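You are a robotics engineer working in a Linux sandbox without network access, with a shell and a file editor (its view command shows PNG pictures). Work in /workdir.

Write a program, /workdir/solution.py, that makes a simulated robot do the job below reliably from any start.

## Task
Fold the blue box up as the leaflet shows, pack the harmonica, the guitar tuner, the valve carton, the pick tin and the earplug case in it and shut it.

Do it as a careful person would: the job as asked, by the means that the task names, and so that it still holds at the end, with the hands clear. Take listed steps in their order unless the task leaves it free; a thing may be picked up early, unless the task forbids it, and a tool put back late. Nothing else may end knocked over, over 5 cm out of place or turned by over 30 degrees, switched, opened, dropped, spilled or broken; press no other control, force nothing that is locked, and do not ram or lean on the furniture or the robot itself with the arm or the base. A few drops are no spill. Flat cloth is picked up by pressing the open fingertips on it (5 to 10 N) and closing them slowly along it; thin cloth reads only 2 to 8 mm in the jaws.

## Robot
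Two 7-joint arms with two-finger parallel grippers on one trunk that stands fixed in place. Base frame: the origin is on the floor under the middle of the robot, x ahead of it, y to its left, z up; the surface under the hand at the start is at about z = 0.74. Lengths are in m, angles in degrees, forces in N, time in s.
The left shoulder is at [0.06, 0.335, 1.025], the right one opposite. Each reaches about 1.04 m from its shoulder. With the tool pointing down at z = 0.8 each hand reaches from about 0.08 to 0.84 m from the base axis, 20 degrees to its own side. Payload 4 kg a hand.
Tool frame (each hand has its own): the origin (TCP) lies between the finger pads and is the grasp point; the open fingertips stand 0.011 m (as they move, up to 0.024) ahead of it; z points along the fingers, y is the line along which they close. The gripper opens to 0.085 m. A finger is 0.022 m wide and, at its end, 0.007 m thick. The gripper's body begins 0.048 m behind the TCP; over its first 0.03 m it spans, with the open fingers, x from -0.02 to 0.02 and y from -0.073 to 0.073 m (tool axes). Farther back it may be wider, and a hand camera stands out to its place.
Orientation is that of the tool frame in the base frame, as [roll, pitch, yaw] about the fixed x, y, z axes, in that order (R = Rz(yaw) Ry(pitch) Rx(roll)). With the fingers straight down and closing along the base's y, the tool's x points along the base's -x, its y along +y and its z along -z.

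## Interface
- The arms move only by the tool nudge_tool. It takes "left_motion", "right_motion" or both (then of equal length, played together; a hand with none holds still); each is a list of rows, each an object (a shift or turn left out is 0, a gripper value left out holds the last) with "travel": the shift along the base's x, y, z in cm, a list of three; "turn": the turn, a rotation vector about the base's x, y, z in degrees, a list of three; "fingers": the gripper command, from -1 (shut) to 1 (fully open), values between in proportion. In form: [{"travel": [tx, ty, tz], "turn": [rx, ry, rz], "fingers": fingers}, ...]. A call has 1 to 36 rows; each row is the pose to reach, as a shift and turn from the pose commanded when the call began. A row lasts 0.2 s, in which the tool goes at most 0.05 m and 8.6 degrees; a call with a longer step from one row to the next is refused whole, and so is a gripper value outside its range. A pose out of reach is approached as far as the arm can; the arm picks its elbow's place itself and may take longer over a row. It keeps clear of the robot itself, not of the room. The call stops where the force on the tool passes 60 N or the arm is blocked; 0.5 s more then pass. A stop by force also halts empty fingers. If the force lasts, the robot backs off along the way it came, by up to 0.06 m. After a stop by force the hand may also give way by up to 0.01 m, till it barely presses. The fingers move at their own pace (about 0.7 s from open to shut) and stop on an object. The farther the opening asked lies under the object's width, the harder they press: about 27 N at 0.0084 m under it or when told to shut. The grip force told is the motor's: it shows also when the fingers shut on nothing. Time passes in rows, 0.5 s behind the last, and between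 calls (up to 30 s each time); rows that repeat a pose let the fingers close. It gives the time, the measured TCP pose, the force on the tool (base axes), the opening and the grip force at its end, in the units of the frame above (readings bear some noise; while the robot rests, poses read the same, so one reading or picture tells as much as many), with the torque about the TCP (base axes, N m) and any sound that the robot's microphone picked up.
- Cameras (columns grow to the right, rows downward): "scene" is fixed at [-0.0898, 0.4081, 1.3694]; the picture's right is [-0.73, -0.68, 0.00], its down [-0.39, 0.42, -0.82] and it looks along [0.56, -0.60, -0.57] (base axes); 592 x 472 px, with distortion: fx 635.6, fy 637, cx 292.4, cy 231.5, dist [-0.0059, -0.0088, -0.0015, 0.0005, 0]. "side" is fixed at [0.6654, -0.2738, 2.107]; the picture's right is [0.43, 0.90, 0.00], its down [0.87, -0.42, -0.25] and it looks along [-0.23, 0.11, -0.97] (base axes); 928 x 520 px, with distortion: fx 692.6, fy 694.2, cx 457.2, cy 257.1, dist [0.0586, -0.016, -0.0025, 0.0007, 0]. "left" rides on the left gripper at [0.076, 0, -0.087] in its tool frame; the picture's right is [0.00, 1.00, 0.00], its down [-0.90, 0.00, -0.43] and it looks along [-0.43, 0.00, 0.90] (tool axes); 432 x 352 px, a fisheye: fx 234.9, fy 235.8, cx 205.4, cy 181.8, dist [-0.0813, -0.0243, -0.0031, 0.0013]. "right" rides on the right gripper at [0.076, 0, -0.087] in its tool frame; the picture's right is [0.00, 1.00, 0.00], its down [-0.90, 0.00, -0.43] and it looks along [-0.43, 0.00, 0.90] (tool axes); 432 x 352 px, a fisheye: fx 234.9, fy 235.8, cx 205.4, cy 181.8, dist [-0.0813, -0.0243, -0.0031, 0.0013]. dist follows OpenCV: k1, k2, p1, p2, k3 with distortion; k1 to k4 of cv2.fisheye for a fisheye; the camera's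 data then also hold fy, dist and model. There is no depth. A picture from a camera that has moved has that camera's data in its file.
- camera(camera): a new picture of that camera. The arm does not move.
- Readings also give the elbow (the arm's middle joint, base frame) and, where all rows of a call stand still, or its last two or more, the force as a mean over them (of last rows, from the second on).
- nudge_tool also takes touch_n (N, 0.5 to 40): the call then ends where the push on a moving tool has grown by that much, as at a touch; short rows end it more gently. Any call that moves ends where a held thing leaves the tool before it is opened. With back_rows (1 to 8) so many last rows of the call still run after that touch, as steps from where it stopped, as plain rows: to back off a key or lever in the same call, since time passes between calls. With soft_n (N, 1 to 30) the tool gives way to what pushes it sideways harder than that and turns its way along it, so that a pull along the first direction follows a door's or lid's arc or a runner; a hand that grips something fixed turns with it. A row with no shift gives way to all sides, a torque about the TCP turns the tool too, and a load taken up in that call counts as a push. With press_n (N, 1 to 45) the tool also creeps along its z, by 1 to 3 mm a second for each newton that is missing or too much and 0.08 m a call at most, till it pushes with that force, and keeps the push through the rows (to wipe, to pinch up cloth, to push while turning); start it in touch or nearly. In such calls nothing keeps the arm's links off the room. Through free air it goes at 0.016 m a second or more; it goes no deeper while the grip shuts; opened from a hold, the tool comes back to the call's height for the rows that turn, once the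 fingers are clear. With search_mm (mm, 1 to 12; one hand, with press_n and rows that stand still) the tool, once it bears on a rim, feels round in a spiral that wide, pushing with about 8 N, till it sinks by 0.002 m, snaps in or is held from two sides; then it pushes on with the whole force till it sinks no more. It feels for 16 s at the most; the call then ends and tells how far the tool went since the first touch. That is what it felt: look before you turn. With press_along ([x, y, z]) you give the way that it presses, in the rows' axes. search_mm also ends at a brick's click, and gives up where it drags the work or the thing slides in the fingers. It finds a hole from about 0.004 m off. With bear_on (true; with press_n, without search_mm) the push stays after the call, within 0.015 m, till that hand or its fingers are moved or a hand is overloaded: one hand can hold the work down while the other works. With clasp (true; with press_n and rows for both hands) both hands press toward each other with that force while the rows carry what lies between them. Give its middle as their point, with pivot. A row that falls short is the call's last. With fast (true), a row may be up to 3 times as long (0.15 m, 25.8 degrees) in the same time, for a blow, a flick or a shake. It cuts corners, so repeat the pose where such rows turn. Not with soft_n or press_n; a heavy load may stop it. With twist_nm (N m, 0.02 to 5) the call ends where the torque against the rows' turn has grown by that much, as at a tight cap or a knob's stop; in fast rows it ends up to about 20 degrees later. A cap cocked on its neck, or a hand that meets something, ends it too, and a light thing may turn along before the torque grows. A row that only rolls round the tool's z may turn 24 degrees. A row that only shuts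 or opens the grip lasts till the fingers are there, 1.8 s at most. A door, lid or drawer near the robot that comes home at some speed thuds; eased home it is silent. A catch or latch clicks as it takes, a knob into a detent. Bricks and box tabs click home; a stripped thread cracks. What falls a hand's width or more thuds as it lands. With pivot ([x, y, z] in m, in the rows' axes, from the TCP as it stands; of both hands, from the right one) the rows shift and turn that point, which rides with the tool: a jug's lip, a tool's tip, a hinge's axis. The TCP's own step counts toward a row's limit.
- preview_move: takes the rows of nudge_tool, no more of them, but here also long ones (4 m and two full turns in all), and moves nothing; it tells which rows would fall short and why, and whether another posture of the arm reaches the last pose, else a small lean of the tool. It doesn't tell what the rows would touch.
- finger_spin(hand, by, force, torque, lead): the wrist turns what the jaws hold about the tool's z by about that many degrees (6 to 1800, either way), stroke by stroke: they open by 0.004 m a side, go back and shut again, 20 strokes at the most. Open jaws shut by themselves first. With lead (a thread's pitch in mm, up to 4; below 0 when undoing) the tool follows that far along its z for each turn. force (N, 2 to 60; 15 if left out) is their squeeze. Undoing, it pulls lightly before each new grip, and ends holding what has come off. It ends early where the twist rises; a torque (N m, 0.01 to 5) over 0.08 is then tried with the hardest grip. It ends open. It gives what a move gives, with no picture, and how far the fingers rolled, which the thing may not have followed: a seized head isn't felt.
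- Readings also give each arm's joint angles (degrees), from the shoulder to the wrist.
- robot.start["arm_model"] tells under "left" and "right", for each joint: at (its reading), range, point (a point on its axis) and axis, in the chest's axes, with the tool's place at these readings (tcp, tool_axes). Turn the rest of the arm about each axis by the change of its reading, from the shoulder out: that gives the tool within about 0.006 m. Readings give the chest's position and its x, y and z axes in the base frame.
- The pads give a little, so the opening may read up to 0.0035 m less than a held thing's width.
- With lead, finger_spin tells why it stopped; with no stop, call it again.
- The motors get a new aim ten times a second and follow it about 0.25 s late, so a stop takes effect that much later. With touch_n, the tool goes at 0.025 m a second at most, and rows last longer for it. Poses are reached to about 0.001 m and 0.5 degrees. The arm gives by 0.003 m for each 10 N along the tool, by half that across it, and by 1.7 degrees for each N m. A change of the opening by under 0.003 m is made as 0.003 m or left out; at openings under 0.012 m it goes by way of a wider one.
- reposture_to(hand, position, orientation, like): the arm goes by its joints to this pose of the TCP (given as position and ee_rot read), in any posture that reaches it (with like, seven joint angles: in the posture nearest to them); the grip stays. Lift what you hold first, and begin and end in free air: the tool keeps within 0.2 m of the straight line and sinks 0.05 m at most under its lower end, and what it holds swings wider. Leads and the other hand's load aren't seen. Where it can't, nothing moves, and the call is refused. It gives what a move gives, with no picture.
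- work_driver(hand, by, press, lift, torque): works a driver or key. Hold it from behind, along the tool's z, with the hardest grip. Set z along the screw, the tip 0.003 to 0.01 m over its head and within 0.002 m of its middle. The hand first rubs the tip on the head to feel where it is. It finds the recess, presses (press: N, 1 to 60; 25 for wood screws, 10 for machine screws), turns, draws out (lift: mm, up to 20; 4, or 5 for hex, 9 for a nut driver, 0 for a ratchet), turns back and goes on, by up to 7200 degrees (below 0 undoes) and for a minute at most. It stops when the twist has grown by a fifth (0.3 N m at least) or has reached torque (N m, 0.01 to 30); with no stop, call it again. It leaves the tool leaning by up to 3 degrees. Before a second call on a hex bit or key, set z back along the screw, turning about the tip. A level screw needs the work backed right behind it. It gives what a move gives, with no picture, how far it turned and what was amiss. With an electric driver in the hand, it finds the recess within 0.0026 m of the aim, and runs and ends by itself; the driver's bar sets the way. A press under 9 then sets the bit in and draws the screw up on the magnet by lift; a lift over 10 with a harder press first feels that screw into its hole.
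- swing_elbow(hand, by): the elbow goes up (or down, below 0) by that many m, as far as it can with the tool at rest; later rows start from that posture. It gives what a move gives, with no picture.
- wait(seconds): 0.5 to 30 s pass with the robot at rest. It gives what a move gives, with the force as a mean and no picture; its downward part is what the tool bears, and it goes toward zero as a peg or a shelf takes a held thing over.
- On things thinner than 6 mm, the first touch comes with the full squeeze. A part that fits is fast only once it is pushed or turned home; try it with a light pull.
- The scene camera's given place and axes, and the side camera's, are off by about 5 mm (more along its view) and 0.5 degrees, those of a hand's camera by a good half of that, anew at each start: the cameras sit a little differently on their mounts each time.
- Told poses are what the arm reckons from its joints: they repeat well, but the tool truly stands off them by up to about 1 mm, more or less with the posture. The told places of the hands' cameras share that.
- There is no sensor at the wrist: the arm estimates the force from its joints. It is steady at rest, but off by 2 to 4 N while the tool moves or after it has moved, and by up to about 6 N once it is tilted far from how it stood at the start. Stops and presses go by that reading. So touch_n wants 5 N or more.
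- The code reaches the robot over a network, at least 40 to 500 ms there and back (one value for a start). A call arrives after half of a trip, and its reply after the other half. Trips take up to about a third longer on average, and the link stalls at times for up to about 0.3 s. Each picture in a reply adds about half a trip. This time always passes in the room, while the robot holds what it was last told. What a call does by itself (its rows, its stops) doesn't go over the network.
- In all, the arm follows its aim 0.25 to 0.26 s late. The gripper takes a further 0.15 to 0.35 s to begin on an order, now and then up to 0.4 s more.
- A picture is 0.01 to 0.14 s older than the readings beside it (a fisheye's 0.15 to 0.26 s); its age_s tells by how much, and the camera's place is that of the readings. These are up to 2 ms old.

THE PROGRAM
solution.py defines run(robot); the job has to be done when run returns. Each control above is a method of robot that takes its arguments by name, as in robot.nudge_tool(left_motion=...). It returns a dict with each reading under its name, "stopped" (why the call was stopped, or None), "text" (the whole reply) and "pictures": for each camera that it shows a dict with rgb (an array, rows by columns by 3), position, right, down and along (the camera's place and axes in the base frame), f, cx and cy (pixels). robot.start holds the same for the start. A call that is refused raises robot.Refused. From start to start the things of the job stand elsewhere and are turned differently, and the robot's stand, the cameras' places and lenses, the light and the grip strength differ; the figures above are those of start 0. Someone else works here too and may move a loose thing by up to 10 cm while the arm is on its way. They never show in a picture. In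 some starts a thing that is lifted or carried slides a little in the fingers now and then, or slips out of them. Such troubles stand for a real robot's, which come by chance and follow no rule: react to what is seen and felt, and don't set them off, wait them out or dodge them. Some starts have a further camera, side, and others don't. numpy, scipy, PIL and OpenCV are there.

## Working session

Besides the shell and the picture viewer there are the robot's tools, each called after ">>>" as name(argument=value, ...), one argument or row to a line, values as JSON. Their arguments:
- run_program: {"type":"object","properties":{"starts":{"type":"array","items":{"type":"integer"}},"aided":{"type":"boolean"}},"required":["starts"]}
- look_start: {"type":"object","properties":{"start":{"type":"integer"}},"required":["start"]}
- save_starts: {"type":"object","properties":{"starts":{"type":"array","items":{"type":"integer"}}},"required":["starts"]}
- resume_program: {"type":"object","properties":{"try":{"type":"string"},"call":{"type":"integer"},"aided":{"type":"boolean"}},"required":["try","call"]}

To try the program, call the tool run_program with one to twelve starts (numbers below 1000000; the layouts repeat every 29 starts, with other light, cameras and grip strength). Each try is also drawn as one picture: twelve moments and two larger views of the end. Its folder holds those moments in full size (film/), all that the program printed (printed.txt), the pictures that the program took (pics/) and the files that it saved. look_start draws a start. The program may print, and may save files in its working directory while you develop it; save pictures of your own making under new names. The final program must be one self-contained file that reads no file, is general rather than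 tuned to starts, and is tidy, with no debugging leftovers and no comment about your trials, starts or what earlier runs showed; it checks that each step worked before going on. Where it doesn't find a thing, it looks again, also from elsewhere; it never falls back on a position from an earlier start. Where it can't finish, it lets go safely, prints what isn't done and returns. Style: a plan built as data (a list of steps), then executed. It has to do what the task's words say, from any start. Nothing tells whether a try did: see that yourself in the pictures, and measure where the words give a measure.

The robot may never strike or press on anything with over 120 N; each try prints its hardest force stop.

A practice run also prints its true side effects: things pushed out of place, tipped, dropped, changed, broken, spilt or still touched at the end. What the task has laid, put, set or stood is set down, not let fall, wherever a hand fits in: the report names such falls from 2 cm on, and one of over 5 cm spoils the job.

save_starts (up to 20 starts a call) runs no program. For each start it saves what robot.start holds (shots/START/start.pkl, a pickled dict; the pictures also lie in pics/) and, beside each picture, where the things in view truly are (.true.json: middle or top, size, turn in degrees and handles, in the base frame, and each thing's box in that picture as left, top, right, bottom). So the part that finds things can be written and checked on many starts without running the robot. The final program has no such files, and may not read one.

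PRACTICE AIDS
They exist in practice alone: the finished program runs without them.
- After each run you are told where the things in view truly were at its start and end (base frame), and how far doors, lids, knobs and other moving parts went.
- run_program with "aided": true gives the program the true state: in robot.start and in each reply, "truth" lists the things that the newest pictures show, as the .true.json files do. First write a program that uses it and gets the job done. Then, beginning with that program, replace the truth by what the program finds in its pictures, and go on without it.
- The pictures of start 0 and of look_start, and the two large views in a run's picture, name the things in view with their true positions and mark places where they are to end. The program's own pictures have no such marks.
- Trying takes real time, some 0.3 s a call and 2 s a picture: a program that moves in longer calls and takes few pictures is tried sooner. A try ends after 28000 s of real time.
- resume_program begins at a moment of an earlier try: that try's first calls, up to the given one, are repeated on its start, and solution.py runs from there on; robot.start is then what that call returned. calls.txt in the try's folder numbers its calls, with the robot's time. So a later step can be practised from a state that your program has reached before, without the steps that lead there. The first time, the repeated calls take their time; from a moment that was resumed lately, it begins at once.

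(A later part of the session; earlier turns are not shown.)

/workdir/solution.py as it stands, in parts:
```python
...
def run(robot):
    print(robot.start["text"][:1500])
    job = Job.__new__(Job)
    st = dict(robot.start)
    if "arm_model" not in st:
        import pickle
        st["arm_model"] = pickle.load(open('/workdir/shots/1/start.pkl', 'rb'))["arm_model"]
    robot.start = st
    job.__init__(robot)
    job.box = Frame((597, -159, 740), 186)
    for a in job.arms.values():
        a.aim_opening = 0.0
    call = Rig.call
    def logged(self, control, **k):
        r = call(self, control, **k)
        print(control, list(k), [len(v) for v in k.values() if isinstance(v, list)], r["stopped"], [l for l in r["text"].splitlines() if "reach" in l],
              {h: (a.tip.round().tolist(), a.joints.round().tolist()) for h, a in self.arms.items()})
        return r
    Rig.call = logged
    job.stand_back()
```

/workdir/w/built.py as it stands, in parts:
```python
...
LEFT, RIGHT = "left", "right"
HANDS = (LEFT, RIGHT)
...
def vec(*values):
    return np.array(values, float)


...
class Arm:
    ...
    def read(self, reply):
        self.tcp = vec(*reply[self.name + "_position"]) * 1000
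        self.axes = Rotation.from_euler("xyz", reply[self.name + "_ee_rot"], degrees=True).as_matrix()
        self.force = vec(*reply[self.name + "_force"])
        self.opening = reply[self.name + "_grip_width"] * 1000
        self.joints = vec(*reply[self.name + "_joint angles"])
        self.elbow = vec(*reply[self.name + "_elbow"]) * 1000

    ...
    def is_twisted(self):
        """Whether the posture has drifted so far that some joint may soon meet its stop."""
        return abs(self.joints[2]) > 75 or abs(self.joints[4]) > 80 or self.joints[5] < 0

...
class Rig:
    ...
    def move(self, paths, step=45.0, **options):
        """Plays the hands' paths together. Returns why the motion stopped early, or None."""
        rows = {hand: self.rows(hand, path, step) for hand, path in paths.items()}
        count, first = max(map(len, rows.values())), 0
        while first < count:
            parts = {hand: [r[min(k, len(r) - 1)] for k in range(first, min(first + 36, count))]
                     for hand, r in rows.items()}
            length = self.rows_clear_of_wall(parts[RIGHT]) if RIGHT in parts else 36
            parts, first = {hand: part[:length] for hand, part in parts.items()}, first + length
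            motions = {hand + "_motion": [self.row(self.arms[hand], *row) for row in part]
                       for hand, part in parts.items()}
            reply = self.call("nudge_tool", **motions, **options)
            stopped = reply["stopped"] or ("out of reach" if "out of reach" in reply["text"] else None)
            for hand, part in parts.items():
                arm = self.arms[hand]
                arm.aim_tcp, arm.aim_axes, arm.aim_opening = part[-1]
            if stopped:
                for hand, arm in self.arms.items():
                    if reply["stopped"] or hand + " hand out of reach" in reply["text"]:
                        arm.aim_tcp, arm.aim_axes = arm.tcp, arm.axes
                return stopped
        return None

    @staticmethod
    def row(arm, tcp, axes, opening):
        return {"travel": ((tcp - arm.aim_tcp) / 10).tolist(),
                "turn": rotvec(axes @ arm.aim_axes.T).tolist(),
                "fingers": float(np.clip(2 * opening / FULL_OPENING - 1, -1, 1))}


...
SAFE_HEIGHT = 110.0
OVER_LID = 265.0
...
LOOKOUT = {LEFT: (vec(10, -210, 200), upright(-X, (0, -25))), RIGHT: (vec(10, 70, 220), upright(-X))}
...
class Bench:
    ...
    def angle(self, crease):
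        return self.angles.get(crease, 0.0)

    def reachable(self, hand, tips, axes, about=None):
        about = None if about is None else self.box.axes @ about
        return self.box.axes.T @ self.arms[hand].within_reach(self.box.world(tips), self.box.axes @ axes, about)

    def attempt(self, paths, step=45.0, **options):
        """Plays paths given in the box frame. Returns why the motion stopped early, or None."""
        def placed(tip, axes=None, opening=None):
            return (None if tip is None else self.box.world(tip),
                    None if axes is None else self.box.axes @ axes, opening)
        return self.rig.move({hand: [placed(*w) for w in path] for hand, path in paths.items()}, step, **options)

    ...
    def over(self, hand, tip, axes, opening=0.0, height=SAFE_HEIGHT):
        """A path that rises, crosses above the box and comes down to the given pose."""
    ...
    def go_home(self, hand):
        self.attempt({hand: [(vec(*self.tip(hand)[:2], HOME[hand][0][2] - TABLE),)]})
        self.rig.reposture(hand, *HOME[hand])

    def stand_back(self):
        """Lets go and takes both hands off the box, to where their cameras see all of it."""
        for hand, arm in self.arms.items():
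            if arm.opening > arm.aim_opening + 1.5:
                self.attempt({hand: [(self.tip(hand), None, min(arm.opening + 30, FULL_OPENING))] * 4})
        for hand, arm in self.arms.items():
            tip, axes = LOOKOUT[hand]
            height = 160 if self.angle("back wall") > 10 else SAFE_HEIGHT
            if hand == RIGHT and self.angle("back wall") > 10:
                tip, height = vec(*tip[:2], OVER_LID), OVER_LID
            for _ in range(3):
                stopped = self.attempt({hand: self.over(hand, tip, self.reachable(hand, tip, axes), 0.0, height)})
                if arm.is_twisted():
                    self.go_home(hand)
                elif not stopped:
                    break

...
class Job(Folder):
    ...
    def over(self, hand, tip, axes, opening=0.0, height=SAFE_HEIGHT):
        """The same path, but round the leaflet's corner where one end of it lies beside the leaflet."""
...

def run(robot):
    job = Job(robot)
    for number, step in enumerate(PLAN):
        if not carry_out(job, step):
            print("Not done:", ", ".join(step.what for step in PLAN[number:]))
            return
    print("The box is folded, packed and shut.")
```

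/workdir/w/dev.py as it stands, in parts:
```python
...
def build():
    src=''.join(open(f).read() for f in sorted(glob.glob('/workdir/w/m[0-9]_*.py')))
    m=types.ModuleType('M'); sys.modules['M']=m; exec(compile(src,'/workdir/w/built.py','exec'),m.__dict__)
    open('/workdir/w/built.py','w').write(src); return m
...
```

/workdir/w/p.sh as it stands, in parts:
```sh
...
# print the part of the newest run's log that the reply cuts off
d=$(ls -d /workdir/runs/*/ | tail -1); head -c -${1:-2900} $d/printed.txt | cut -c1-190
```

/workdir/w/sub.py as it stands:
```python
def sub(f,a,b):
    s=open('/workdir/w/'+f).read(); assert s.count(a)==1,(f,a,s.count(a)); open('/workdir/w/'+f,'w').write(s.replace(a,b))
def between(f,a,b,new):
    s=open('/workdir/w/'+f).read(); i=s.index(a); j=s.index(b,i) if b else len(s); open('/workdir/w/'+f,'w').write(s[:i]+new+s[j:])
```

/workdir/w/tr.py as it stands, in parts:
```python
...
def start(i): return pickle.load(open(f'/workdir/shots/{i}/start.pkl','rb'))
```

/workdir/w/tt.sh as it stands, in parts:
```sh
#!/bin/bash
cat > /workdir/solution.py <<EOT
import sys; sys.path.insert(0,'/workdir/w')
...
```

>>> resume_program(
  try="093_start250",
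  call=54,
  aided=true,
)

```text
start 250: the program ran to its end; ended at 144 s after 4 calls; force stops 0; side effects: none; picture: runs/096_start250/film.png
truly, at the start (base frame, m): blue box middle [0.597, -0.159, 0.741], turned -174.0 degrees; harmonica middle [0.409, 0.067, 0.749], turned -107.0 degrees; blue box inside top [0.598, -0.161, 0.743], turned -174.0 degrees; guitar tuner middle [0.695, 0.081, 0.748], turned -40.0 degrees; valve carton middle [0.571, 0.193, 0.752], turned 35.0 degrees; pick tin middle [0.498, 0.092, 0.749], turned 106.0 degrees; earplug case middle [0.464, 0.256, 0.749], turned 116.0 degrees; blue box right side middle [0.475, -0.171, 0.741], turned to 0.0 degrees (shut 90.0, open 0.0); blue box right back ear middle [0.486, -0.278, 0.741], turned to 0.0 degrees (shut 90.0, open 0.0); blue box back wall middle [0.608, -0.267, 0.741], turned to -0.0 degrees (shut 90.0, open 0.0); blue box right front ear middle [0.465, -0.064, 0.741], turned to -0.0 degrees (shut 90.0, open 0.0); blue box right lid wing middle [0.507, -0.384, 0.741], turned to 0.0 degrees (shut 90.0, open 0.0); folded orange t-shirt middle [0.513, 0.441, 0.771], turned -89.0 degrees; blue box front wall middle [0.587, -0.052, 0.741], turned to -0.0 degrees (shut 90.0, open 0.0); blue box lid middle [0.618, -0.37, 0.741], turned to 0.0 degrees (shut 90.0, open 0.0); blue box wall top middle [0.584, -0.022, 0.741], turned to -0.0 degrees (shut 90.0, open 0.0)
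truly, at the end (base frame, m): blue box middle [0.589, -0.16, 0.741], turned -174.0 degrees; harmonica middle [0.409, 0.067, 0.749], turned -107.0 degrees; blue box inside top [0.589, -0.162, 0.743], turned -174.0 degrees; guitar tuner middle [0.695, 0.081, 0.748], turned -40.0 degrees; valve carton middle [0.571, 0.193, 0.752], turned 35.0 degrees; pick tin middle [0.498, 0.092, 0.749], turned 106.0 degrees; earplug case middle [0.464, 0.256, 0.749], turned 116.0 degrees; blue box right side middle [0.492, -0.17, 0.768], turned to 86.4 degrees (shut 90.0, open 0.0); blue box right front ear middle [0.475, -0.064, 0.768], turned to -11.0 degrees (shut 90.0, open 0.0); blue box right back ear middle [0.497, -0.277, 0.768], turned to -11.0 degrees (shut 90.0, open 0.0); blue box front wall middle [0.578, -0.053, 0.742], turned to 0.1 degrees (shut 90.0, open 0.0); blue box back wall middle [0.6, -0.268, 0.742], turned to 0.0 degrees (shut 90.0, open 0.0); blue box wall top middle [0.575, -0.023, 0.742], turned to -0.0 degrees (shut 90.0, open 0.0); blue box inner wall middle [0.573, 0.006, 0.742], turned to -0.0 degrees (shut 90.0, open 0.0); blue box right lid wing middle [0.499, -0.385, 0.742], turned to -0.0 degrees (shut 90.0, open 0.0); blue box left back ear middle [0.722, -0.255, 0.742], turned to 0.2 degrees (shut 90.0, open 0.0)
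truly, parts that move: blue box right side turns from 90 (shut) to 0 (open) degrees: 0 at the start, 0 to 145 on the way, 86.4 at the end; blue box right back ear turns from 90 (shut) to 0 (open) degrees: 0 at the start, -24.5 to 0.1 on the way, -11 at the end; blue box back wall turns from 90 (shut) to 0 (open) degrees: -0 at the start, -0 to 0.2 on the way, 0 at the end; blue box right front ear turns from 90 (shut) to 0 (open) degrees: -0 at the start, -24.5 to -0 on the way, -11 at the end; blue box right lid wing turns from 90 (shut) to 0 (open) degrees: 0 at the start, 0 to 0 on the way, -0 at the end; blue box front wall turns from 90 (shut) to 0 (open) degrees: -0 at the start, -0 to 0.1 on the way, 0.1 at the end; blue box lid turns from 90 (shut) to 0 (open) degrees: 0 at the start, -0.1 to 0 on the way, -0.1 at the end; blue box wall top turns from 90 (shut) to 0 (open) degrees: -0 at the start, -0 to -0 on the way, -0 at the end
t: 139.1
left_position: [0.469, -0.1709, 0.8583]
left_ee_rot: [180.0, 1.6, -174.6]
left_force: [-0.1, -1.8, -0.6]
left_ft_torque: [0.03, 0.12, -0.03]
left_grip_width: 0.0
left_gripper_force: 25.5
left_joint angles: [33.3, 64.8, -55.3, 52.2, 50.4, 81.3, 100.1]
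left_elbow: [0.3811, 0.1291, 1.2081]
left hand out of reach, approached as far as the arm can: row 2 (row 2: the arm would meet the other arm; short by 0.016 m and 0.0 degrees)
right_position: [0.6284, -0.2012, 0.7653]
right_ee_rot: [-154.6, 5.1, 7.0]
right_force: [3.9, -0.7, 36.6]
right_ft_torque: [0.23, -0.47, 0.06]
right_grip_width: 0.0
right_gripper_force: 25.5
right_joint angles: [7.8, 60.1, 16.6, 69.2, -42.2, 68.4, 29.6]
right_elbow: [0.4229, -0.286, 1.2329]
left joints allow a turn about the tool's z of: [80.0, -20.0]
chest position: [-0.0006, 0.0002, 1.0246]
chest axes: [[1.0, 0.0, 0.0007], [0.0, 1.0, -0.0002], [-0.0007, 0.0002, 1.0]]
nudge_tool ['left_motion'] [26] None ['left hand out of reach, approached as far as the arm can: row 1 (row 1: the arm would meet the other arm; short by 0.015 m and 0.0 degrees)'] {'left': ([470.0, -171.0, 834.0], [33.0, 65.0, -55.0, 52.0, 50.0, 81.0, 100.0]), 'right': ([625.0, -191.0, 744.0], [8.0, 60.0, 17.0, 69.0, -42.0, 68.0, 30.0])}
nudge_tool ['left_motion'] [26] None ['left hand out of reach, approached as far as the arm can: row 1 (row 1: the arm would meet the other arm; short by 0.016 m and 0.0 degrees)'] {'left': ([470.0, -171.0, 834.0], [33.0, 65.0, -55.0, 52.0, 50.0, 81.0, 100.0]), 'right': ([625.0, -191.0, 744.0], [8.0, 60.0, 17.0, 69.0, -42.0, 68.0, 30.0])}
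nudge_tool ['left_motion'] [26] None ['left hand out of reach, approached as far as the arm can: row 1 (row 1: the arm would meet the other arm; short by 0.016 m and 0.0 degrees)'] {'left': ([470.0, -171.0, 834.0], [33.0, 65.0, -55.0, 52.0, 50.0, 81.0, 100.0]), 'right': ([625.0, -191.0, 744.0], [8.0, 60.0, 17.0, 69.0, -42.0, 68.0, 30.0])}
nudge_tool ['right_motion'] [8] None [] {'left': ([470.0, -171.0, 835.0], [33.0, 65.0, -55.0, 52.0, 50.0, 81.0, 100.0]), 'right': ([581.0, -231.0, 934.0], [28.0, 38.0, 31.0, 74.0, -18.0, 76.0, 8.0])}
```

```bash
cd /workdir/w && python - <<'E'
from sub import sub
sub('m4_job.py',"""        for hand, arm in self.arms.items():
            tip, axes = LOOKOUT[hand]
            height = 160 if self.angle("back wall") > 10 else SAFE_HEIGHT
            if hand == RIGHT and self.angle("back wall") > 10:
                tip, height = vec(*tip[:2], OVER_LID), OVER_LID
            for _ in range(3):
                stopped = self.attempt({hand: self.over(hand, tip, self.reachable(hand, tip, axes), 0.0, height)})
                if arm.is_twisted():
                    self.go_home(hand)
                elif not stopped:
                    break
""","""        waiting = HANDS
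        for _ in range(4):
            waiting = [hand for hand in waiting if not self.go_to_lookout(hand)]
""")
sub('m4_job.py',"""    def stand_back(self):
        \"\"\"Lets go and takes both hands off the box, to where their cameras see all of it.\"\"\"
""","""    def go_to_lookout(self, hand):
        \"\"\"Takes the hand to where its camera sees all of the box. Returns whether it is there, in an easy posture.\"\"\"
        tip, axes = LOOKOUT[hand]
        height = 160 if self.angle("back wall") > 10 else SAFE_HEIGHT
        if hand == RIGHT and self.angle("back wall") > 10:
            tip, height = vec(*tip[:2], OVER_LID), OVER_LID
        stopped = self.attempt({hand: self.over(hand, tip, self.reachable(hand, tip, axes), 0.0, height)})
        if self.arms[hand].is_twisted():
            self.go_home(hand)
            return False
        return not stopped

    def stand_back(self):
        \"\"\"Lets go and takes both hands off the box. They take turns, since one may be in the other's way.\"\"\"
""")
E
python -c "import dev"; grep -n -A26 "def go_to_lookout" built.py
```

```text
977:    def go_to_lookout(self, hand):
978-        """Takes the hand to where its camera sees all of the box. Returns whether it is there, in an easy posture."""
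979-        tip, axes = LOOKOUT[hand]
980-        height = 160 if self.angle("back wall") > 10 else SAFE_HEIGHT
981-        if hand == RIGHT and self.angle("back wall") > 10:
982-            tip, height = vec(*tip[:2], OVER_LID), OVER_LID
983-        stopped = self.attempt({hand: self.over(hand, tip, self.reachable(hand, tip, axes), 0.0, height)})
984-        if self.arms[hand].is_twisted():
985-            self.go_home(hand)
986-            return False
987-        return not stopped
988-
989-    def stand_back(self):
990-        """Lets go and takes both hands off the box. They take turns, since one may be in the other's way."""
991-        for hand, arm in self.arms.items():
992-            if arm.opening > arm.aim_opening + 1.5:
993-                self.attempt({hand: [(self.tip(hand), None, min(arm.opening + 30, FULL_OPENING))] * 4})
994-        waiting = HANDS
995-        for _ in range(4):
996-            waiting = [hand for hand in waiting if not self.go_to_lookout(hand)]
997-
998-    def inspect(self, watched, implied):
999-        """Measures the box's place and all its folds anew.
1000-
1001-        The watched creases may stand at any angle. The implied ones have their given angles if the step has worked.
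1002-        """
1003-        hoped = {**self.angles, **implied, **{name: np.mean(bounds) for name, bounds in watched.items()}}
```

```bash
cd /workdir && python - <<'E'
s=open('solution.py').read()
tail=s[s.rindex('def run(robot):'):].replace('    print(robot.start["text"][:1500])\n','')
open('solution.py','w').write(open('w/built.py').read()+'\n\n'+tail)
E
```

```text
(no output)
```

>>> resume_program(
  try="093_start250",
  call=54,
  aided=true,
)

```text
start 250: the program ran to its end; ended at 149 s after 3 calls; force stops 0; side effects: none; picture: runs/097_start250/film.png
truly, at the start (base frame, m): blue box middle [0.597, -0.159, 0.741], turned -174.0 degrees; harmonica middle [0.409, 0.067, 0.749], turned -107.0 degrees; blue box inside top [0.598, -0.161, 0.743], turned -174.0 degrees; guitar tuner middle [0.695, 0.081, 0.748], turned -40.0 degrees; valve carton middle [0.571, 0.193, 0.752], turned 35.0 degrees; pick tin middle [0.498, 0.092, 0.749], turned 106.0 degrees; earplug case middle [0.464, 0.256, 0.749], turned 116.0 degrees; blue box right side middle [0.475, -0.171, 0.741], turned to 0.0 degrees (shut 90.0, open 0.0); blue box right back ear middle [0.486, -0.278, 0.741], turned to 0.0 degrees (shut 90.0, open 0.0); blue box back wall middle [0.608, -0.267, 0.741], turned to -0.0 degrees (shut 90.0, open 0.0); blue box right front ear middle [0.465, -0.064, 0.741], turned to -0.0 degrees (shut 90.0, open 0.0); blue box right lid wing middle [0.507, -0.384, 0.741], turned to 0.0 degrees (shut 90.0, open 0.0); folded orange t-shirt middle [0.513, 0.441, 0.771], turned -89.0 degrees; blue box front wall middle [0.587, -0.052, 0.741], turned to -0.0 degrees (shut 90.0, open 0.0); blue box lid middle [0.618, -0.37, 0.741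], turned to 0.0 degrees (shut 90.0, open 0.0); blue box wall top middle [0.584, -0.022, 0.741], turned to -0.0 degrees (shut 90.0, open 0.0)
truly, at the end (base frame, m): blue box middle [0.589, -0.16, 0.741], turned -174.0 degrees; harmonica middle [0.409, 0.067, 0.749], turned -107.0 degrees; blue box inside top [0.589, -0.162, 0.743], turned -174.0 degrees; guitar tuner middle [0.695, 0.081, 0.748], turned -40.0 degrees; valve carton middle [0.571, 0.193, 0.752], turned 35.0 degrees; pick tin middle [0.498, 0.092, 0.749], turned 106.0 degrees; earplug case middle [0.464, 0.256, 0.749], turned 116.0 degrees; blue box right back ear middle [0.497, -0.277, 0.768], turned to -11.0 degrees (shut 90.0, open 0.0); blue box right side middle [0.492, -0.17, 0.768], turned to 86.3 degrees (shut 90.0, open 0.0); blue box back wall middle [0.6, -0.268, 0.742], turned to 0.0 degrees (shut 90.0, open 0.0); blue box inner wall middle [0.572, 0.006, 0.742], turned to -0.0 degrees (shut 90.0, open 0.0); blue box wall top middle [0.575, -0.023, 0.742], turned to -0.0 degrees (shut 90.0, open 0.0); blue box right front ear middle [0.475, -0.065, 0.768], turned to -11.0 degrees (shut 90.0, open 0.0); blue box front wall middle [0.578, -0.053, 0.742], turned to 0.0 degrees (shut 90.0, open 0.0); blue box left back ear middle [0.723, -0.255, 0.742], turned to 0.2 degrees (shut 90.0, open 0.0); blue box lid middle [0.611, -0.371, 0.742], turned to -0.1 degrees (shut 90.0, open 0.0)
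truly, parts that move: blue box right side turns from 90 (shut) to 0 (open) degrees: 0 at the start, 0 to 86.5 on the way, 86.3 at the end; blue box right back ear turns from 90 (shut) to 0 (open) degrees: 0 at the start, -11 to 0 on the way, -11 at the end; blue box back wall turns from 90 (shut) to 0 (open) degrees: -0 at the start, -0 to 0.1 on the way, 0 at the end; blue box right front ear turns from 90 (shut) to 0 (open) degrees: -0 at the start, -11 to -0 on the way, -11 at the end; blue box right lid wing turns from 90 (shut) to 0 (open) degrees: 0 at the start, 0 to 0 on the way, -0 at the end; blue box front wall turns from 90 (shut) to 0 (open) degrees: -0 at the start, -0 to -0 on the way, 0 at the end; blue box lid turns from 90 (shut) to 0 (open) degrees: 0 at the start, -0.1 to 0 on the way, -0.1 at the end; blue box wall top turns from 90 (shut) to 0 (open) degrees: -0 at the start, -0 to -0 on the way, -0 at the end
nudge_tool ['left_motion'] [26] None ['left hand out of reach, approached as far as the arm can: row 1 (row 1: the arm would meet the other arm; short by 0.015 m and 0.0 degrees)'] {'left': ([470.0, -171.0, 834.0], [33.0, 65.0, -55.0, 52.0, 50.0, 81.0, 100.0]), 'right': ([625.0, -191.0, 744.0], [8.0, 60.0, 17.0, 69.0, -42.0, 68.0, 30.0])}
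nudge_tool ['right_motion'] [8] None [] {'left': ([470.0, -171.0, 835.0], [33.0, 65.0, -55.0, 52.0, 50.0, 81.0, 100.0]), 'right': ([581.0, -231.0, 934.0], [28.0, 38.0, 32.0, 74.0, -18.0, 76.0, 8.0])}
nudge_tool ['left_motion'] [26] None [] {'left': ([565.0, 48.0, 940.0], [-5.0, 38.0, -37.0, 82.0, 0.0, 54.0, -29.0]), 'right': ([581.0, -231.0, 933.0], [28.0, 38.0, 31.0, 73.0, -18.0, 76.0, 8.0])}
```

```bash
cd /workdir && cat > solution.py <<'E'
def run(robot):
    print([l for l in robot.start["text"].splitlines() if "stop" in l or "reach" in l])
E
```

```text
(no output)
```

>>> resume_program(
  try="093_start250",
  call=71,
  aided=true,
)

```text
start 250: the program ran to its end; ended at 168 s after 0 calls; force stops 2, the hardest at 61 N; side effects: none; picture: runs/098_start250/film.png
truly, at the start (base frame, m): blue box middle [0.597, -0.159, 0.741], turned -174.0 degrees; harmonica middle [0.409, 0.067, 0.749], turned -107.0 degrees; blue box inside top [0.598, -0.161, 0.743], turned -174.0 degrees; guitar tuner middle [0.695, 0.081, 0.748], turned -40.0 degrees; valve carton middle [0.571, 0.193, 0.752], turned 35.0 degrees; pick tin middle [0.498, 0.092, 0.749], turned 106.0 degrees; earplug case middle [0.464, 0.256, 0.749], turned 116.0 degrees; blue box right side middle [0.475, -0.171, 0.741], turned to 0.0 degrees (shut 90.0, open 0.0); blue box right back ear middle [0.486, -0.278, 0.741], turned to 0.0 degrees (shut 90.0, open 0.0); blue box back wall middle [0.608, -0.267, 0.741], turned to -0.0 degrees (shut 90.0, open 0.0); blue box right front ear middle [0.465, -0.064, 0.741], turned to -0.0 degrees (shut 90.0, open 0.0); blue box right lid wing middle [0.507, -0.384, 0.741], turned to 0.0 degrees (shut 90.0, open 0.0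); folded orange t-shirt middle [0.513, 0.441, 0.771], turned -89.0 degrees; blue box front wall middle [0.587, -0.052, 0.741], turned to -0.0 degrees (shut 90.0, open 0.0); blue box lid middle [0.618, -0.37, 0.741], turned to 0.0 degrees (shut 90.0, open 0.0); blue box wall top middle [0.584, -0.022, 0.741], turned to -0.0 degrees (shut 90.0, open 0.0)
truly, at the end (base frame, m): blue box middle [0.597, -0.159, 0.741], turned -174.0 degrees; harmonica middle [0.409, 0.067, 0.749], turned -107.0 degrees; blue box inside top [0.597, -0.161, 0.743], turned -174.0 degrees; guitar tuner middle [0.695, 0.081, 0.748], turned -40.0 degrees; valve carton middle [0.571, 0.193, 0.752], turned 35.0 degrees; pick tin middle [0.498, 0.092, 0.749], turned 106.0 degrees; earplug case middle [0.464, 0.256, 0.749], turned 116.0 degrees; blue box right side middle [0.5, -0.169, 0.768], turned to 86.5 degrees (shut 90.0, open 0.0); blue box right front ear middle [0.484, -0.063, 0.768], turned to -11.0 degrees (shut 90.0, open 0.0); blue box right back ear middle [0.505, -0.276, 0.768], turned to -11.0 degrees (shut 90.0, open 0.0); blue box front wall middle [0.587, -0.052, 0.742], turned to 0.0 degrees (shut 90.0, open 0.0); blue box back wall middle [0.608, -0.267, 0.742], turned to 0.1 degrees (shut 90.0, open 0.0); blue box wall top middle [0.584, -0.022, 0.742], turned to -0.0 degrees (shut 90.0, open 0.0); blue box inner wall middle [0.581, 0.007, 0.742], turned to -0.0 degrees (shut 90.0, open 0.0); blue box right lid wing middle [0.506, -0.384, 0.742], turned to -0.0 degrees (shut 90.0, open 0.0); blue box left side middle [0.72, -0.147, 0.742], turned to 0.1 degrees (shut 90.0, open 0.0)
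truly, parts that move: blue box right side turns from 90 (shut) to 0 (open) degrees: 0 at the start, 0 to 86.5 on the way, 86.5 at the end; blue box right back ear turns from 90 (shut) to 0 (open) degrees: 0 at the start, -11 to 0 on the way, -11 at the end; blue box back wall turns from 90 (shut) to 0 (open) degrees: -0 at the start, -0 to 0.1 on the way, 0.1 at the end; blue box right front ear turns from 90 (shut) to 0 (open) degrees: -0 at the start, -11 to -0 on the way, -11 at the end; blue box right lid wing turns from 90 (shut) to 0 (open) degrees: 0 at the start, 0 to 0 on the way, -0 at the end; blue box front wall turns from 90 (shut) to 0 (open) degrees: -0 at the start, -0 to -0 on the way, 0 at the end; blue box lid turns from 90 (shut) to 0 (open) degrees: 0 at the start, -0.1 to 0 on the way, -0.1 at the end; blue box wall top turns from 90 (shut) to 0 (open) degrees: -0 at the start, -0 to -0 on the way, -0 at the end
['stops so far: 3, the hardest at 61 N']
```

```bash
cd /workdir/runs && for d in 08[3-8]_* 093_*; do grep -H -E "left the tool|not in the fingers|slipped|met something" $d/printed.txt | sed 's/; the commanded pose.*//; s/\/printed.txt//' | cut -c1-170; done
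```

```text
083_start216:pack the guitar tuner: the left hand was stopped: stopped in row 15 (left hand): the held thing left the tool
083_start224:roll the inner wall in and lock it: the left hand was stopped: stopped in row 2 (left hand): the held thing left the tool
084_start232:roll the inner wall in and lock it: the left hand was stopped: stopped in row 2 (left hand): the held thing left the tool
084_start233:pack the guitar tuner: the left hand was stopped: stopped in row 11 (left hand): the held thing left the tool
084_start234:roll the inner wall in and lock it: the left hand was stopped: stopped in row 2 (left hand): the held thing left the tool
084_start235:pack the pick tin: the left hand was stopped: stopped in row 5 (left hand): the held thing left the tool
084_start237:roll the inner wall in and lock it: the left hand was stopped: stopped in row 2 (left hand): the held thing left the tool
087_start239:pack the valve carton: the left hand was stopped: stopped in row 8 (left hand): the held thing left the tool
087_start241:pack the valve carton: the left hand was stopped: stopped in row 8 (left hand): the held thing left the tool
087_start242:pack the pick tin: the left hand was stopped: stopped in row 18 (left hand): the held thing left the tool
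087_start243:pack the valve carton: the left hand was stopped: stopped in row 7 (left hand): the held thing left the tool
093_start249:pack the valve carton: it is not in the fingers; it is not seen in its place
093_start250:roll the inner wall in and lock it: the left hand was stopped: stopped in row 2 (left hand): the held thing left the tool
093_start250:pack the harmonica: the left hand was stopped: stopped in row 7 (left hand): the held thing left the tool
093_start252:roll the inner wall in and lock it: the left hand was stopped: stopped in row 2 (left hand): the held thing left the tool
093_start253:pack the harmonica: the left hand was stopped: stopped in row 5 (left hand): the held thing left the tool
093_start258:pack the harmonica: the left hand was stopped: stopped in row 9 (left hand): the held thing left the tool
```

```bash
cd /workdir/runs/093_start249 && python - <<'E'
import glob,os,json,numpy as np
from PIL import Image,ImageDraw
cams=[(int(l.split()[0]),l.split()[1]) for l in open('calls.txt') if l.split()[3]=='camera']
fs=sorted(f for f in glob.glob('pics/*.png') if not os.path.basename(f).startswith('000'))
print(len(cams),len(fs))
sel=[(n,t,f) for (n,t),f in zip(cams,fs) if 375<n<445 and 'left' in f]
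print([(n,t) for n,t,f in sel])
W=Image.new('RGB',(432*4,352*3))
for k,(n,t,f) in enumerate(sel[:12]):
    im=Image.open(f).convert('RGB'); ImageDraw.Draw(im).text((5,5),f'{n} {t}',fill='yellow'); W.paste(im,(432*(k%4),352*(k//4)))
W.resize((1440,880)).save('/workdir/w/a.png')
E
```

```text
89 89
[(378, '976.4'), (384, '992.3'), (387, '1001.5'), (390, '1007.5'), (393, '1011.2'), (400, '1025.3'), (406, '1039.0'), (409, '1047.1'), (412, '1050.8'), (425, '1080.1'), (431, '1095.5'), (434, '1101.7'), (437, '1105.6')]
```

View /workdir/w/a.png

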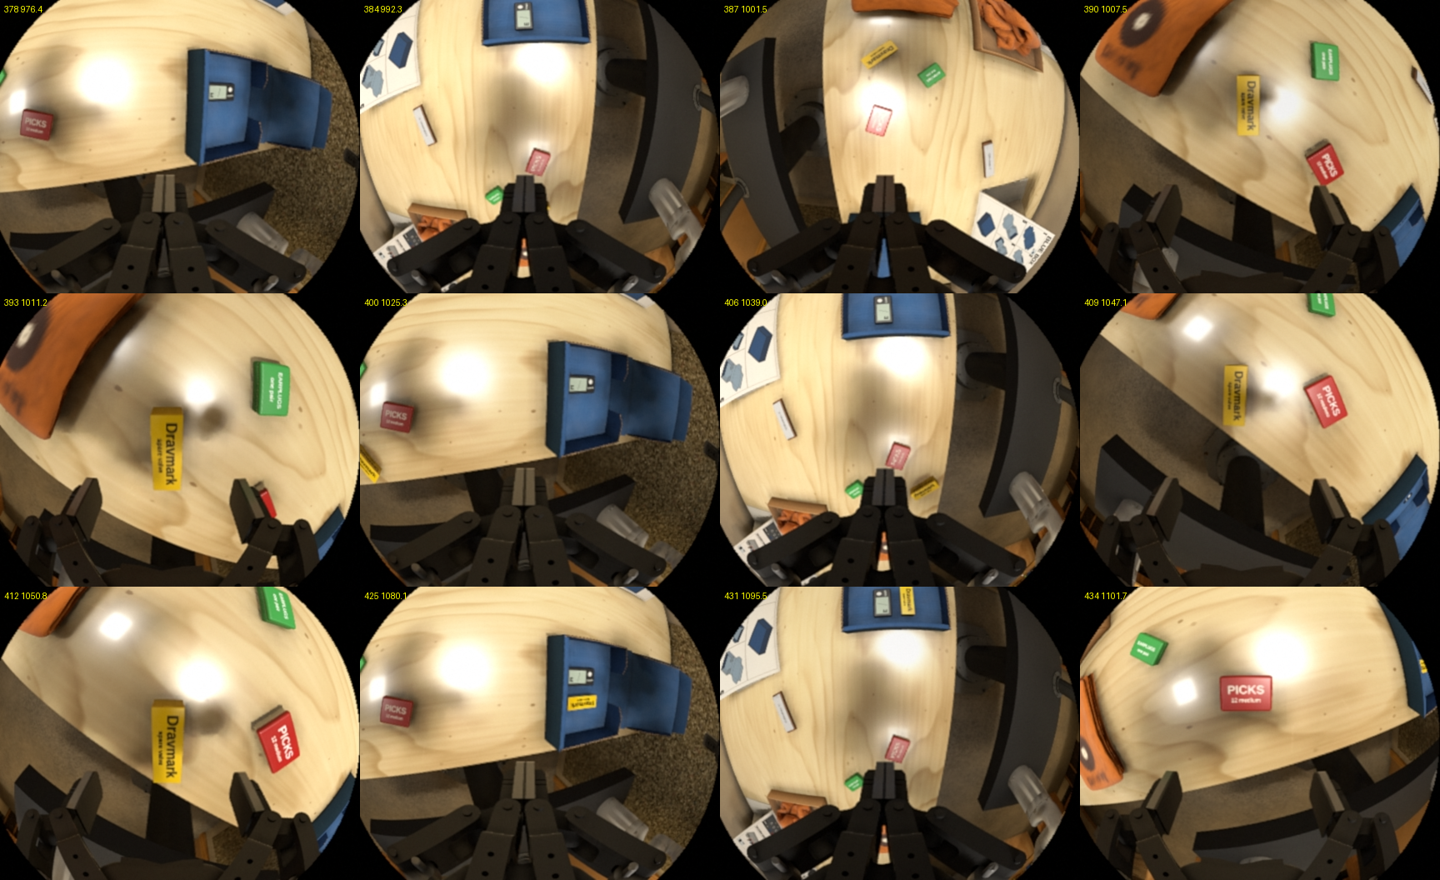

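```bash
cd /workdir/w && awk 'length>120' built.py; cp built.py ../solution.py; cp built.py sol_099.py; cp m*.py ../w_bak_1730/; python -m py_compile ../solution.py && echo ok
```

```text
ok
```

>>> run_program(
  starts=[261,262,263,264,265,266,267,268,269,270,271,279],
  aided=false,
)

```text
start 261: the program ran to its end; ended at 1229 s after 511 calls; force stops 0; side effects: none; picture: runs/099_start261/film.png
truly, at the start (base frame, m): blue box middle [0.476, -0.194, 0.741], turned 161.0 degrees; harmonica middle [0.474, 0.194, 0.749], turned -141.0 degrees; blue box inside top [0.475, -0.195, 0.743], turned 161.0 degrees; guitar tuner middle [0.574, 0.054, 0.748], turned -70.0 degrees; valve carton middle [0.4, 0.049, 0.752], turned -171.0 degrees; pick tin middle [0.271, -0.041, 0.749], turned -9.0 degrees; earplug case middle [0.495, 0.074, 0.749], turned 32.0 degrees; blue box left side middle [0.592, -0.233, 0.741], turned to 0.0 degrees (shut 90.0, open 0.0); blue box back wall middle [0.441, -0.296, 0.741], turned to -0.0 degrees (shut 90.0, open 0.0); blue box front wall middle [0.51, -0.091, 0.741], turned to -0.0 degrees (shut 90.0, open 0.0); blue box left back ear middle [0.558, -0.335, 0.741], turned to 0.0 degrees (shut 90.0, open 0.0); blue box right side middle [0.359, -0.154, 0.741], turned to 0.0 degrees (shut 90.0, open 0.0); blue box left front ear middle [0.627, -0.131, 0.741], turned to -0.0 degrees (shut 90.0, open 0.0); blue box wall top middle [0.52, -0.063, 0.741], turned to -0.0 degrees (shut 90.0, open 0.0); box leaflet middle [0.752, -0.188, 0.873], turned -95.0 degrees; blue box right back ear middle [0.325, -0.256, 0.741], turned to 0.0 degrees (shut 90.0, open 0.0)
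truly, at the end (base frame, m): blue box middle [0.47, -0.153, 0.741], turned -177.0 degrees; harmonica middle [0.474, -0.202, 0.752], turned -177.0 degrees; blue box inside top [0.47, -0.154, 0.743], turned -177.0 degrees; guitar tuner middle [0.494, -0.135, 0.751], turned -87.0 degrees; valve carton middle [0.446, -0.137, 0.755], turned 93.0 degrees; pick tin middle [0.411, -0.154, 0.752], turned 92.0 degrees; earplug case middle [0.534, -0.147, 0.752], turned 93.0 degrees; blue box wall top middle [0.466, -0.074, 0.795], turned to 89.6 degrees (shut 90.0, open 0.0); blue box front wall middle [0.466, -0.071, 0.768], turned to 89.5 degrees (shut 90.0, open 0.0); blue box inner wall middle [0.466, -0.077, 0.768], turned to 90.9 degrees (shut 90.0, open 0.0); blue box lid middle [0.47, -0.16, 0.793], turned to 93.4 degrees (shut 90.0, open 0.0); blue box lid flap middle [0.466, -0.082, 0.769], turned to 85.0 degrees (shut 90.0, open 0.0); blue box right front ear middle [0.398, -0.078, 0.768], turned to 89.6 degrees (shut 90.0, open 0.0); blue box left front ear middle [0.533, -0.071, 0.768], turned to 89.6 degrees (shut 90.0, open 0.0); blue box back wall middle [0.474, -0.235, 0.768], turned to 87.7 degrees (shut 90.0, open 0.0); blue box right back ear middle [0.407, -0.234, 0.768], turned to 89.5 degrees (shut 90.0, open 0.0)
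truly, parts that move: blue box left side turns from 90 (shut) to 0 (open) degrees: 0 at the start, 0 to 144.8 on the way, 89.6 at the end; blue box back wall turns from 90 (shut) to 0 (open) degrees: -0 at the start, -0.4 to 90.4 on the way, 87.7 at the end; blue box front wall turns from 90 (shut) to 0 (open) degrees: -0 at the start, -0.2 to 90.5 on the way, 89.5 at the end; blue box left back ear turns from 90 (shut) to 0 (open) degrees: 0 at the start, -24 to 148.7 on the way, 89.4 at the end; blue box right side turns from 90 (shut) to 0 (open) degrees: 0 at the start, 0 to 146.9 on the way, 89.7 at the end; blue box left front ear turns from 90 (shut) to 0 (open) degrees: -0 at the start, -24 to 146.6 on the way, 89.6 at the end; blue box wall top turns from 90 (shut) to 0 (open) degrees: -0 at the start, -0 to 95 on the way, 89.6 at the end; blue box right back ear turns from 90 (shut) to 0 (open) degrees: 0 at the start, -27.9 to 145.9 on the way, 89.5 at the end
The box is folded, packed and shut.

start 262: the program ran to its end; ended at 1220 s after 516 calls; force stops 0; side effects: none; picture: runs/099_start262/film.png
truly, at the start (base frame, m): blue box middle [0.434, -0.176, 0.741], turned -176.0 degrees; harmonica middle [0.406, 0.305, 0.749], turned 7.0 degrees; blue box inside top [0.434, -0.178, 0.743], turned -176.0 degrees; guitar tuner middle [0.484, 0.14, 0.748], turned -130.0 degrees; valve carton middle [0.27, 0.057, 0.752], turned -149.0 degrees; pick tin middle [0.391, 0.123, 0.749], turned -12.0 degrees; earplug case middle [0.267, 0.257, 0.749], turned -154.0 degrees; blue box left side middle [0.557, -0.167, 0.741], turned to 0.0 degrees (shut 90.0, open 0.0); blue box left front ear middle [0.549, -0.06, 0.741],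 turned to -0.0 degrees (shut 90.0, open 0.0); blue box left back ear middle [0.565, -0.274, 0.741], turned to 0.0 degrees (shut 90.0, open 0.0); blue box front wall middle [0.426, -0.068, 0.741], turned to -0.0 degrees (shut 90.0, open 0.0); box leaflet middle [0.754, -0.164, 0.873], turned -102.0 degrees; blue box wall top middle [0.424, -0.038, 0.741], turned to -0.0 degrees (shut 90.0, open 0.0); blue box back wall middle [0.442, -0.284, 0.741], turned to -0.0 degrees (shut 90.0, open 0.0); blue box inner wall middle [0.422, -0.009, 0.741], turned to -0.0 degrees (shut 90.0, open 0.0); orange t-shirt middle [0.615, 0.445, 0.778], its own corners (two of the hem, then the upper outer ends) [[0.603, 0.426, 0.745], [0.612, 0.477, 0.746], [0.585, 0.533, 0.745], [0.676, 0.395, 0.745]], the middle of its top edge [0.608, 0.47, 0.813], 18% lying open
truly, at the end (base frame, m): blue box middle [0.459, -0.155, 0.741], turned -177.0 degrees; harmonica middle [0.459, -0.205, 0.752], turned 2.0 degrees; blue box inside top [0.459, -0.156, 0.743], turned -177.0 degrees; guitar tuner middle [0.483, -0.137, 0.751], turned 91.0 degrees; valve carton middle [0.435, -0.139, 0.755], turned -88.0 degrees; pick tin middle [0.396, -0.155, 0.752], turned 92.0 degrees; earplug case middle [0.519, -0.151, 0.752], turned -88.0 degrees; blue box wall top middle [0.455, -0.076, 0.795], turned to 90.0 degrees (shut 90.0, open 0.0); blue box front wall middle [0.455, -0.073, 0.768], turned to 89.5 degrees (shut 90.0, open 0.0); blue box inner wall middle [0.455, -0.08, 0.768], turned to 90.5 degrees (shut 90.0, open 0.0); blue box lid flap middle [0.455, -0.084, 0.77], turned to 85.4 degrees (shut 90.0, open 0.0); blue box lid middle [0.459, -0.162, 0.793], turned to 93.1 degrees (shut 90.0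, open 0.0); blue box right front ear middle [0.388, -0.08, 0.768], turned to 89.6 degrees (shut 90.0, open 0.0); blue box left front ear middle [0.522, -0.073, 0.768], turned to 89.6 degrees (shut 90.0, open 0.0); blue box back wall middle [0.463, -0.237, 0.768], turned to 87.7 degrees (shut 90.0, open 0.0); blue box right back ear middle [0.395, -0.236, 0.768], turned to 89.5 degrees (shut 90.0, open 0.0)
truly, parts that move: blue box left side turns from 90 (shut) to 0 (open) degrees: 0 at the start, 0 to 146.5 on the way, 89.6 at the end; blue box left front ear turns from 90 (shut) to 0 (open) degrees: -0 at the start, -27.9 to 146.5 on the way, 89.6 at the end; blue box left back ear turns from 90 (shut) to 0 (open) degrees: 0 at the start, -27.9 to 148 on the way, 89.4 at the end; blue box front wall turns from 90 (shut) to 0 (open) degrees: -0 at the start, -0.2 to 90.5 on the way, 89.5 at the end; blue box wall top turns from 90 (shut) to 0 (open) degrees: -0 at the start, -0 to 95 on the way, 90 at the end; blue box back wall turns from 90 (shut) to 0 (open) degrees: -0 at the start, -0.5 to 90.4 on the way, 87.7 at the end; blue box inner wall turns from 90 (shut) to 0 (open) degrees: -0 at the start, -0 to 154.8 on the way, 90.5 at the end; blue box right side turns from 90 (shut) to 0 (open) degrees: 0 at the start, 0 to 145.3 on the way, 89.7 at the end
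The box is folded, packed and shut.

start 263: the program ran to its end; ended at 1266 s after 509 calls; force stops 0; side effects: none; picture: runs/099_start263/film.png
truly, at the start (base frame, m): blue box middle [0.366, -0.24, 0.741], turned -179.0 degrees; harmonica middle [0.328, 0.112, 0.749], turned 65.0 degrees; blue box inside top [0.366, -0.242, 0.743], turned -179.0 degrees; guitar tuner middle [0.623, 0.138, 0.748], turned 108.0 degrees; valve carton middle [0.494, 0.063, 0.752], turned -23.0 degrees; pick tin middle [0.389, 0.008, 0.749], turned 167.0 degrees; earplug case middle [0.436, 0.181, 0.749], turned 136.0 degrees; blue box left front ear middle [0.488, -0.131, 0.741], turned to -0.0 degrees (shut 90.0, open 0.0); blue box left side middle [0.49, -0.239, 0.741], turned to 0.0 degrees (shut 90.0, open 0.0); blue box front wall middle [0.365, -0.132, 0.741], turned to -0.0 degrees (shut 90.0, open 0.0); folded orange t-shirt middle [0.413, 0.44, 0.771], turned -89.0 degrees; blue box wall top middle [0.364, -0.102, 0.741], turned to -0.0 degrees (shut 90.0, open 0.0); orange t-shirt middle [0.665, 0.395, 0.778], its own corners (two of the hem, then the upper outer ends) [[0.653, 0.376, 0.745], [0.662, 0.427, 0.746], [0.635, 0.483, 0.745], [0.726, 0.345, 0.745]], the middle of its top edge [0.658, 0.42, 0.813], 18% lying open; blue box left back ear middle [0.491, -0.346, 0.741], turned to 0.0 degrees (shut 90.0, open 0.0); blue box inner wall middle [0.364, -0.073, 0.741], turned to -0.0 degrees (shut 90.0, open 0.0); folded orange t-shirt middle [0.423, 0.445, 0.75], turned -91.0 degrees
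truly, at the end (base frame, m): blue box middle [0.47, -0.172, 0.741], turned -179.0 degrees; harmonica middle [0.47, -0.223, 0.752], turned -179.0 degrees; guitar tuner middle [0.494, -0.155, 0.751], turned 91.0 degrees; valve carton middle [0.449, -0.157, 0.755], turned -88.0 degrees; pick tin middle [0.416, -0.172, 0.752], turned -88.0 degrees; earplug case middle [0.531, -0.169, 0.752], turned 91.0 degrees; blue box wall top middle [0.468, -0.094, 0.794], turned to 90.6 degrees (shut 90.0, open 0.0); blue box front wall middle [0.468, -0.09, 0.768], turned to 89.5 degrees (shut 90.0, open 0.0); blue box inner wall middle [0.468, -0.097, 0.768], turned to 89.9 degrees (shut 90.0, open 0.0); blue box lid middle [0.47, -0.179, 0.793], turned to 93.2 degrees (shut 90.0, open 0.0); blue box lid flap middle [0.468, -0.101, 0.77], turned to 85.3 degrees (shut 90.0, open 0.0); blue box right front ear middle [0.4, -0.095, 0.768], turned to 89.6 degrees (shut 90.0, open 0.0); blue box left front ear middle [0.535, -0.092, 0.768], turned to 89.6 degrees (shut 90.0, open 0.0); blue box back wall middle [0.472, -0.255, 0.768], turned to 87.7 degrees (shut 90.0, open 0.0); blue box right back ear middle [0.404, -0.252, 0.768], turned to 89.5 degrees (shut 90.0, open 0.0); blue box left back ear middle [0.539, -0.249, 0.768], turned to 89.5 degrees (shut 90.0, open 0.0)
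truly, parts that move: blue box left front ear turns from 90 (shut) to 0 (open) degrees: -0 at the start, -27.1 to 145.4 on the way, 89.6 at the end; blue box left side turns from 90 (shut) to 0 (open) degrees: 0 at the start, 0 to 145.9 on the way, 89.6 at the end; blue box front wall turns from 90 (shut) to 0 (open) degrees: -0 at the start, -0.2 to 90.5 on the way, 89.5 at the end; blue box wall top turns from 90 (shut) to 0 (open) degrees: -0 at the start, -0 to 95 on the way, 90.6 at the end; blue box left back ear turns from 90 (shut) to 0 (open) degrees: 0 at the start, -27.1 to 148.7 on the way, 89.5 at the end; blue box inner wall turns from 90 (shut) to 0 (open) degrees: -0 at the start, -0 to 153.3 on the way, 89.9 at the end; blue box back wall turns from 90 (shut) to 0 (open) degrees: -0 at the start, -0.4 to 90.4 on the way, 87.7 at the end; blue box right side turns from 90 (shut) to 0 (open) degrees: -0 at the start, -0 to 145.4 on the way, 89.6 at the end
The box is folded, packed and shut.

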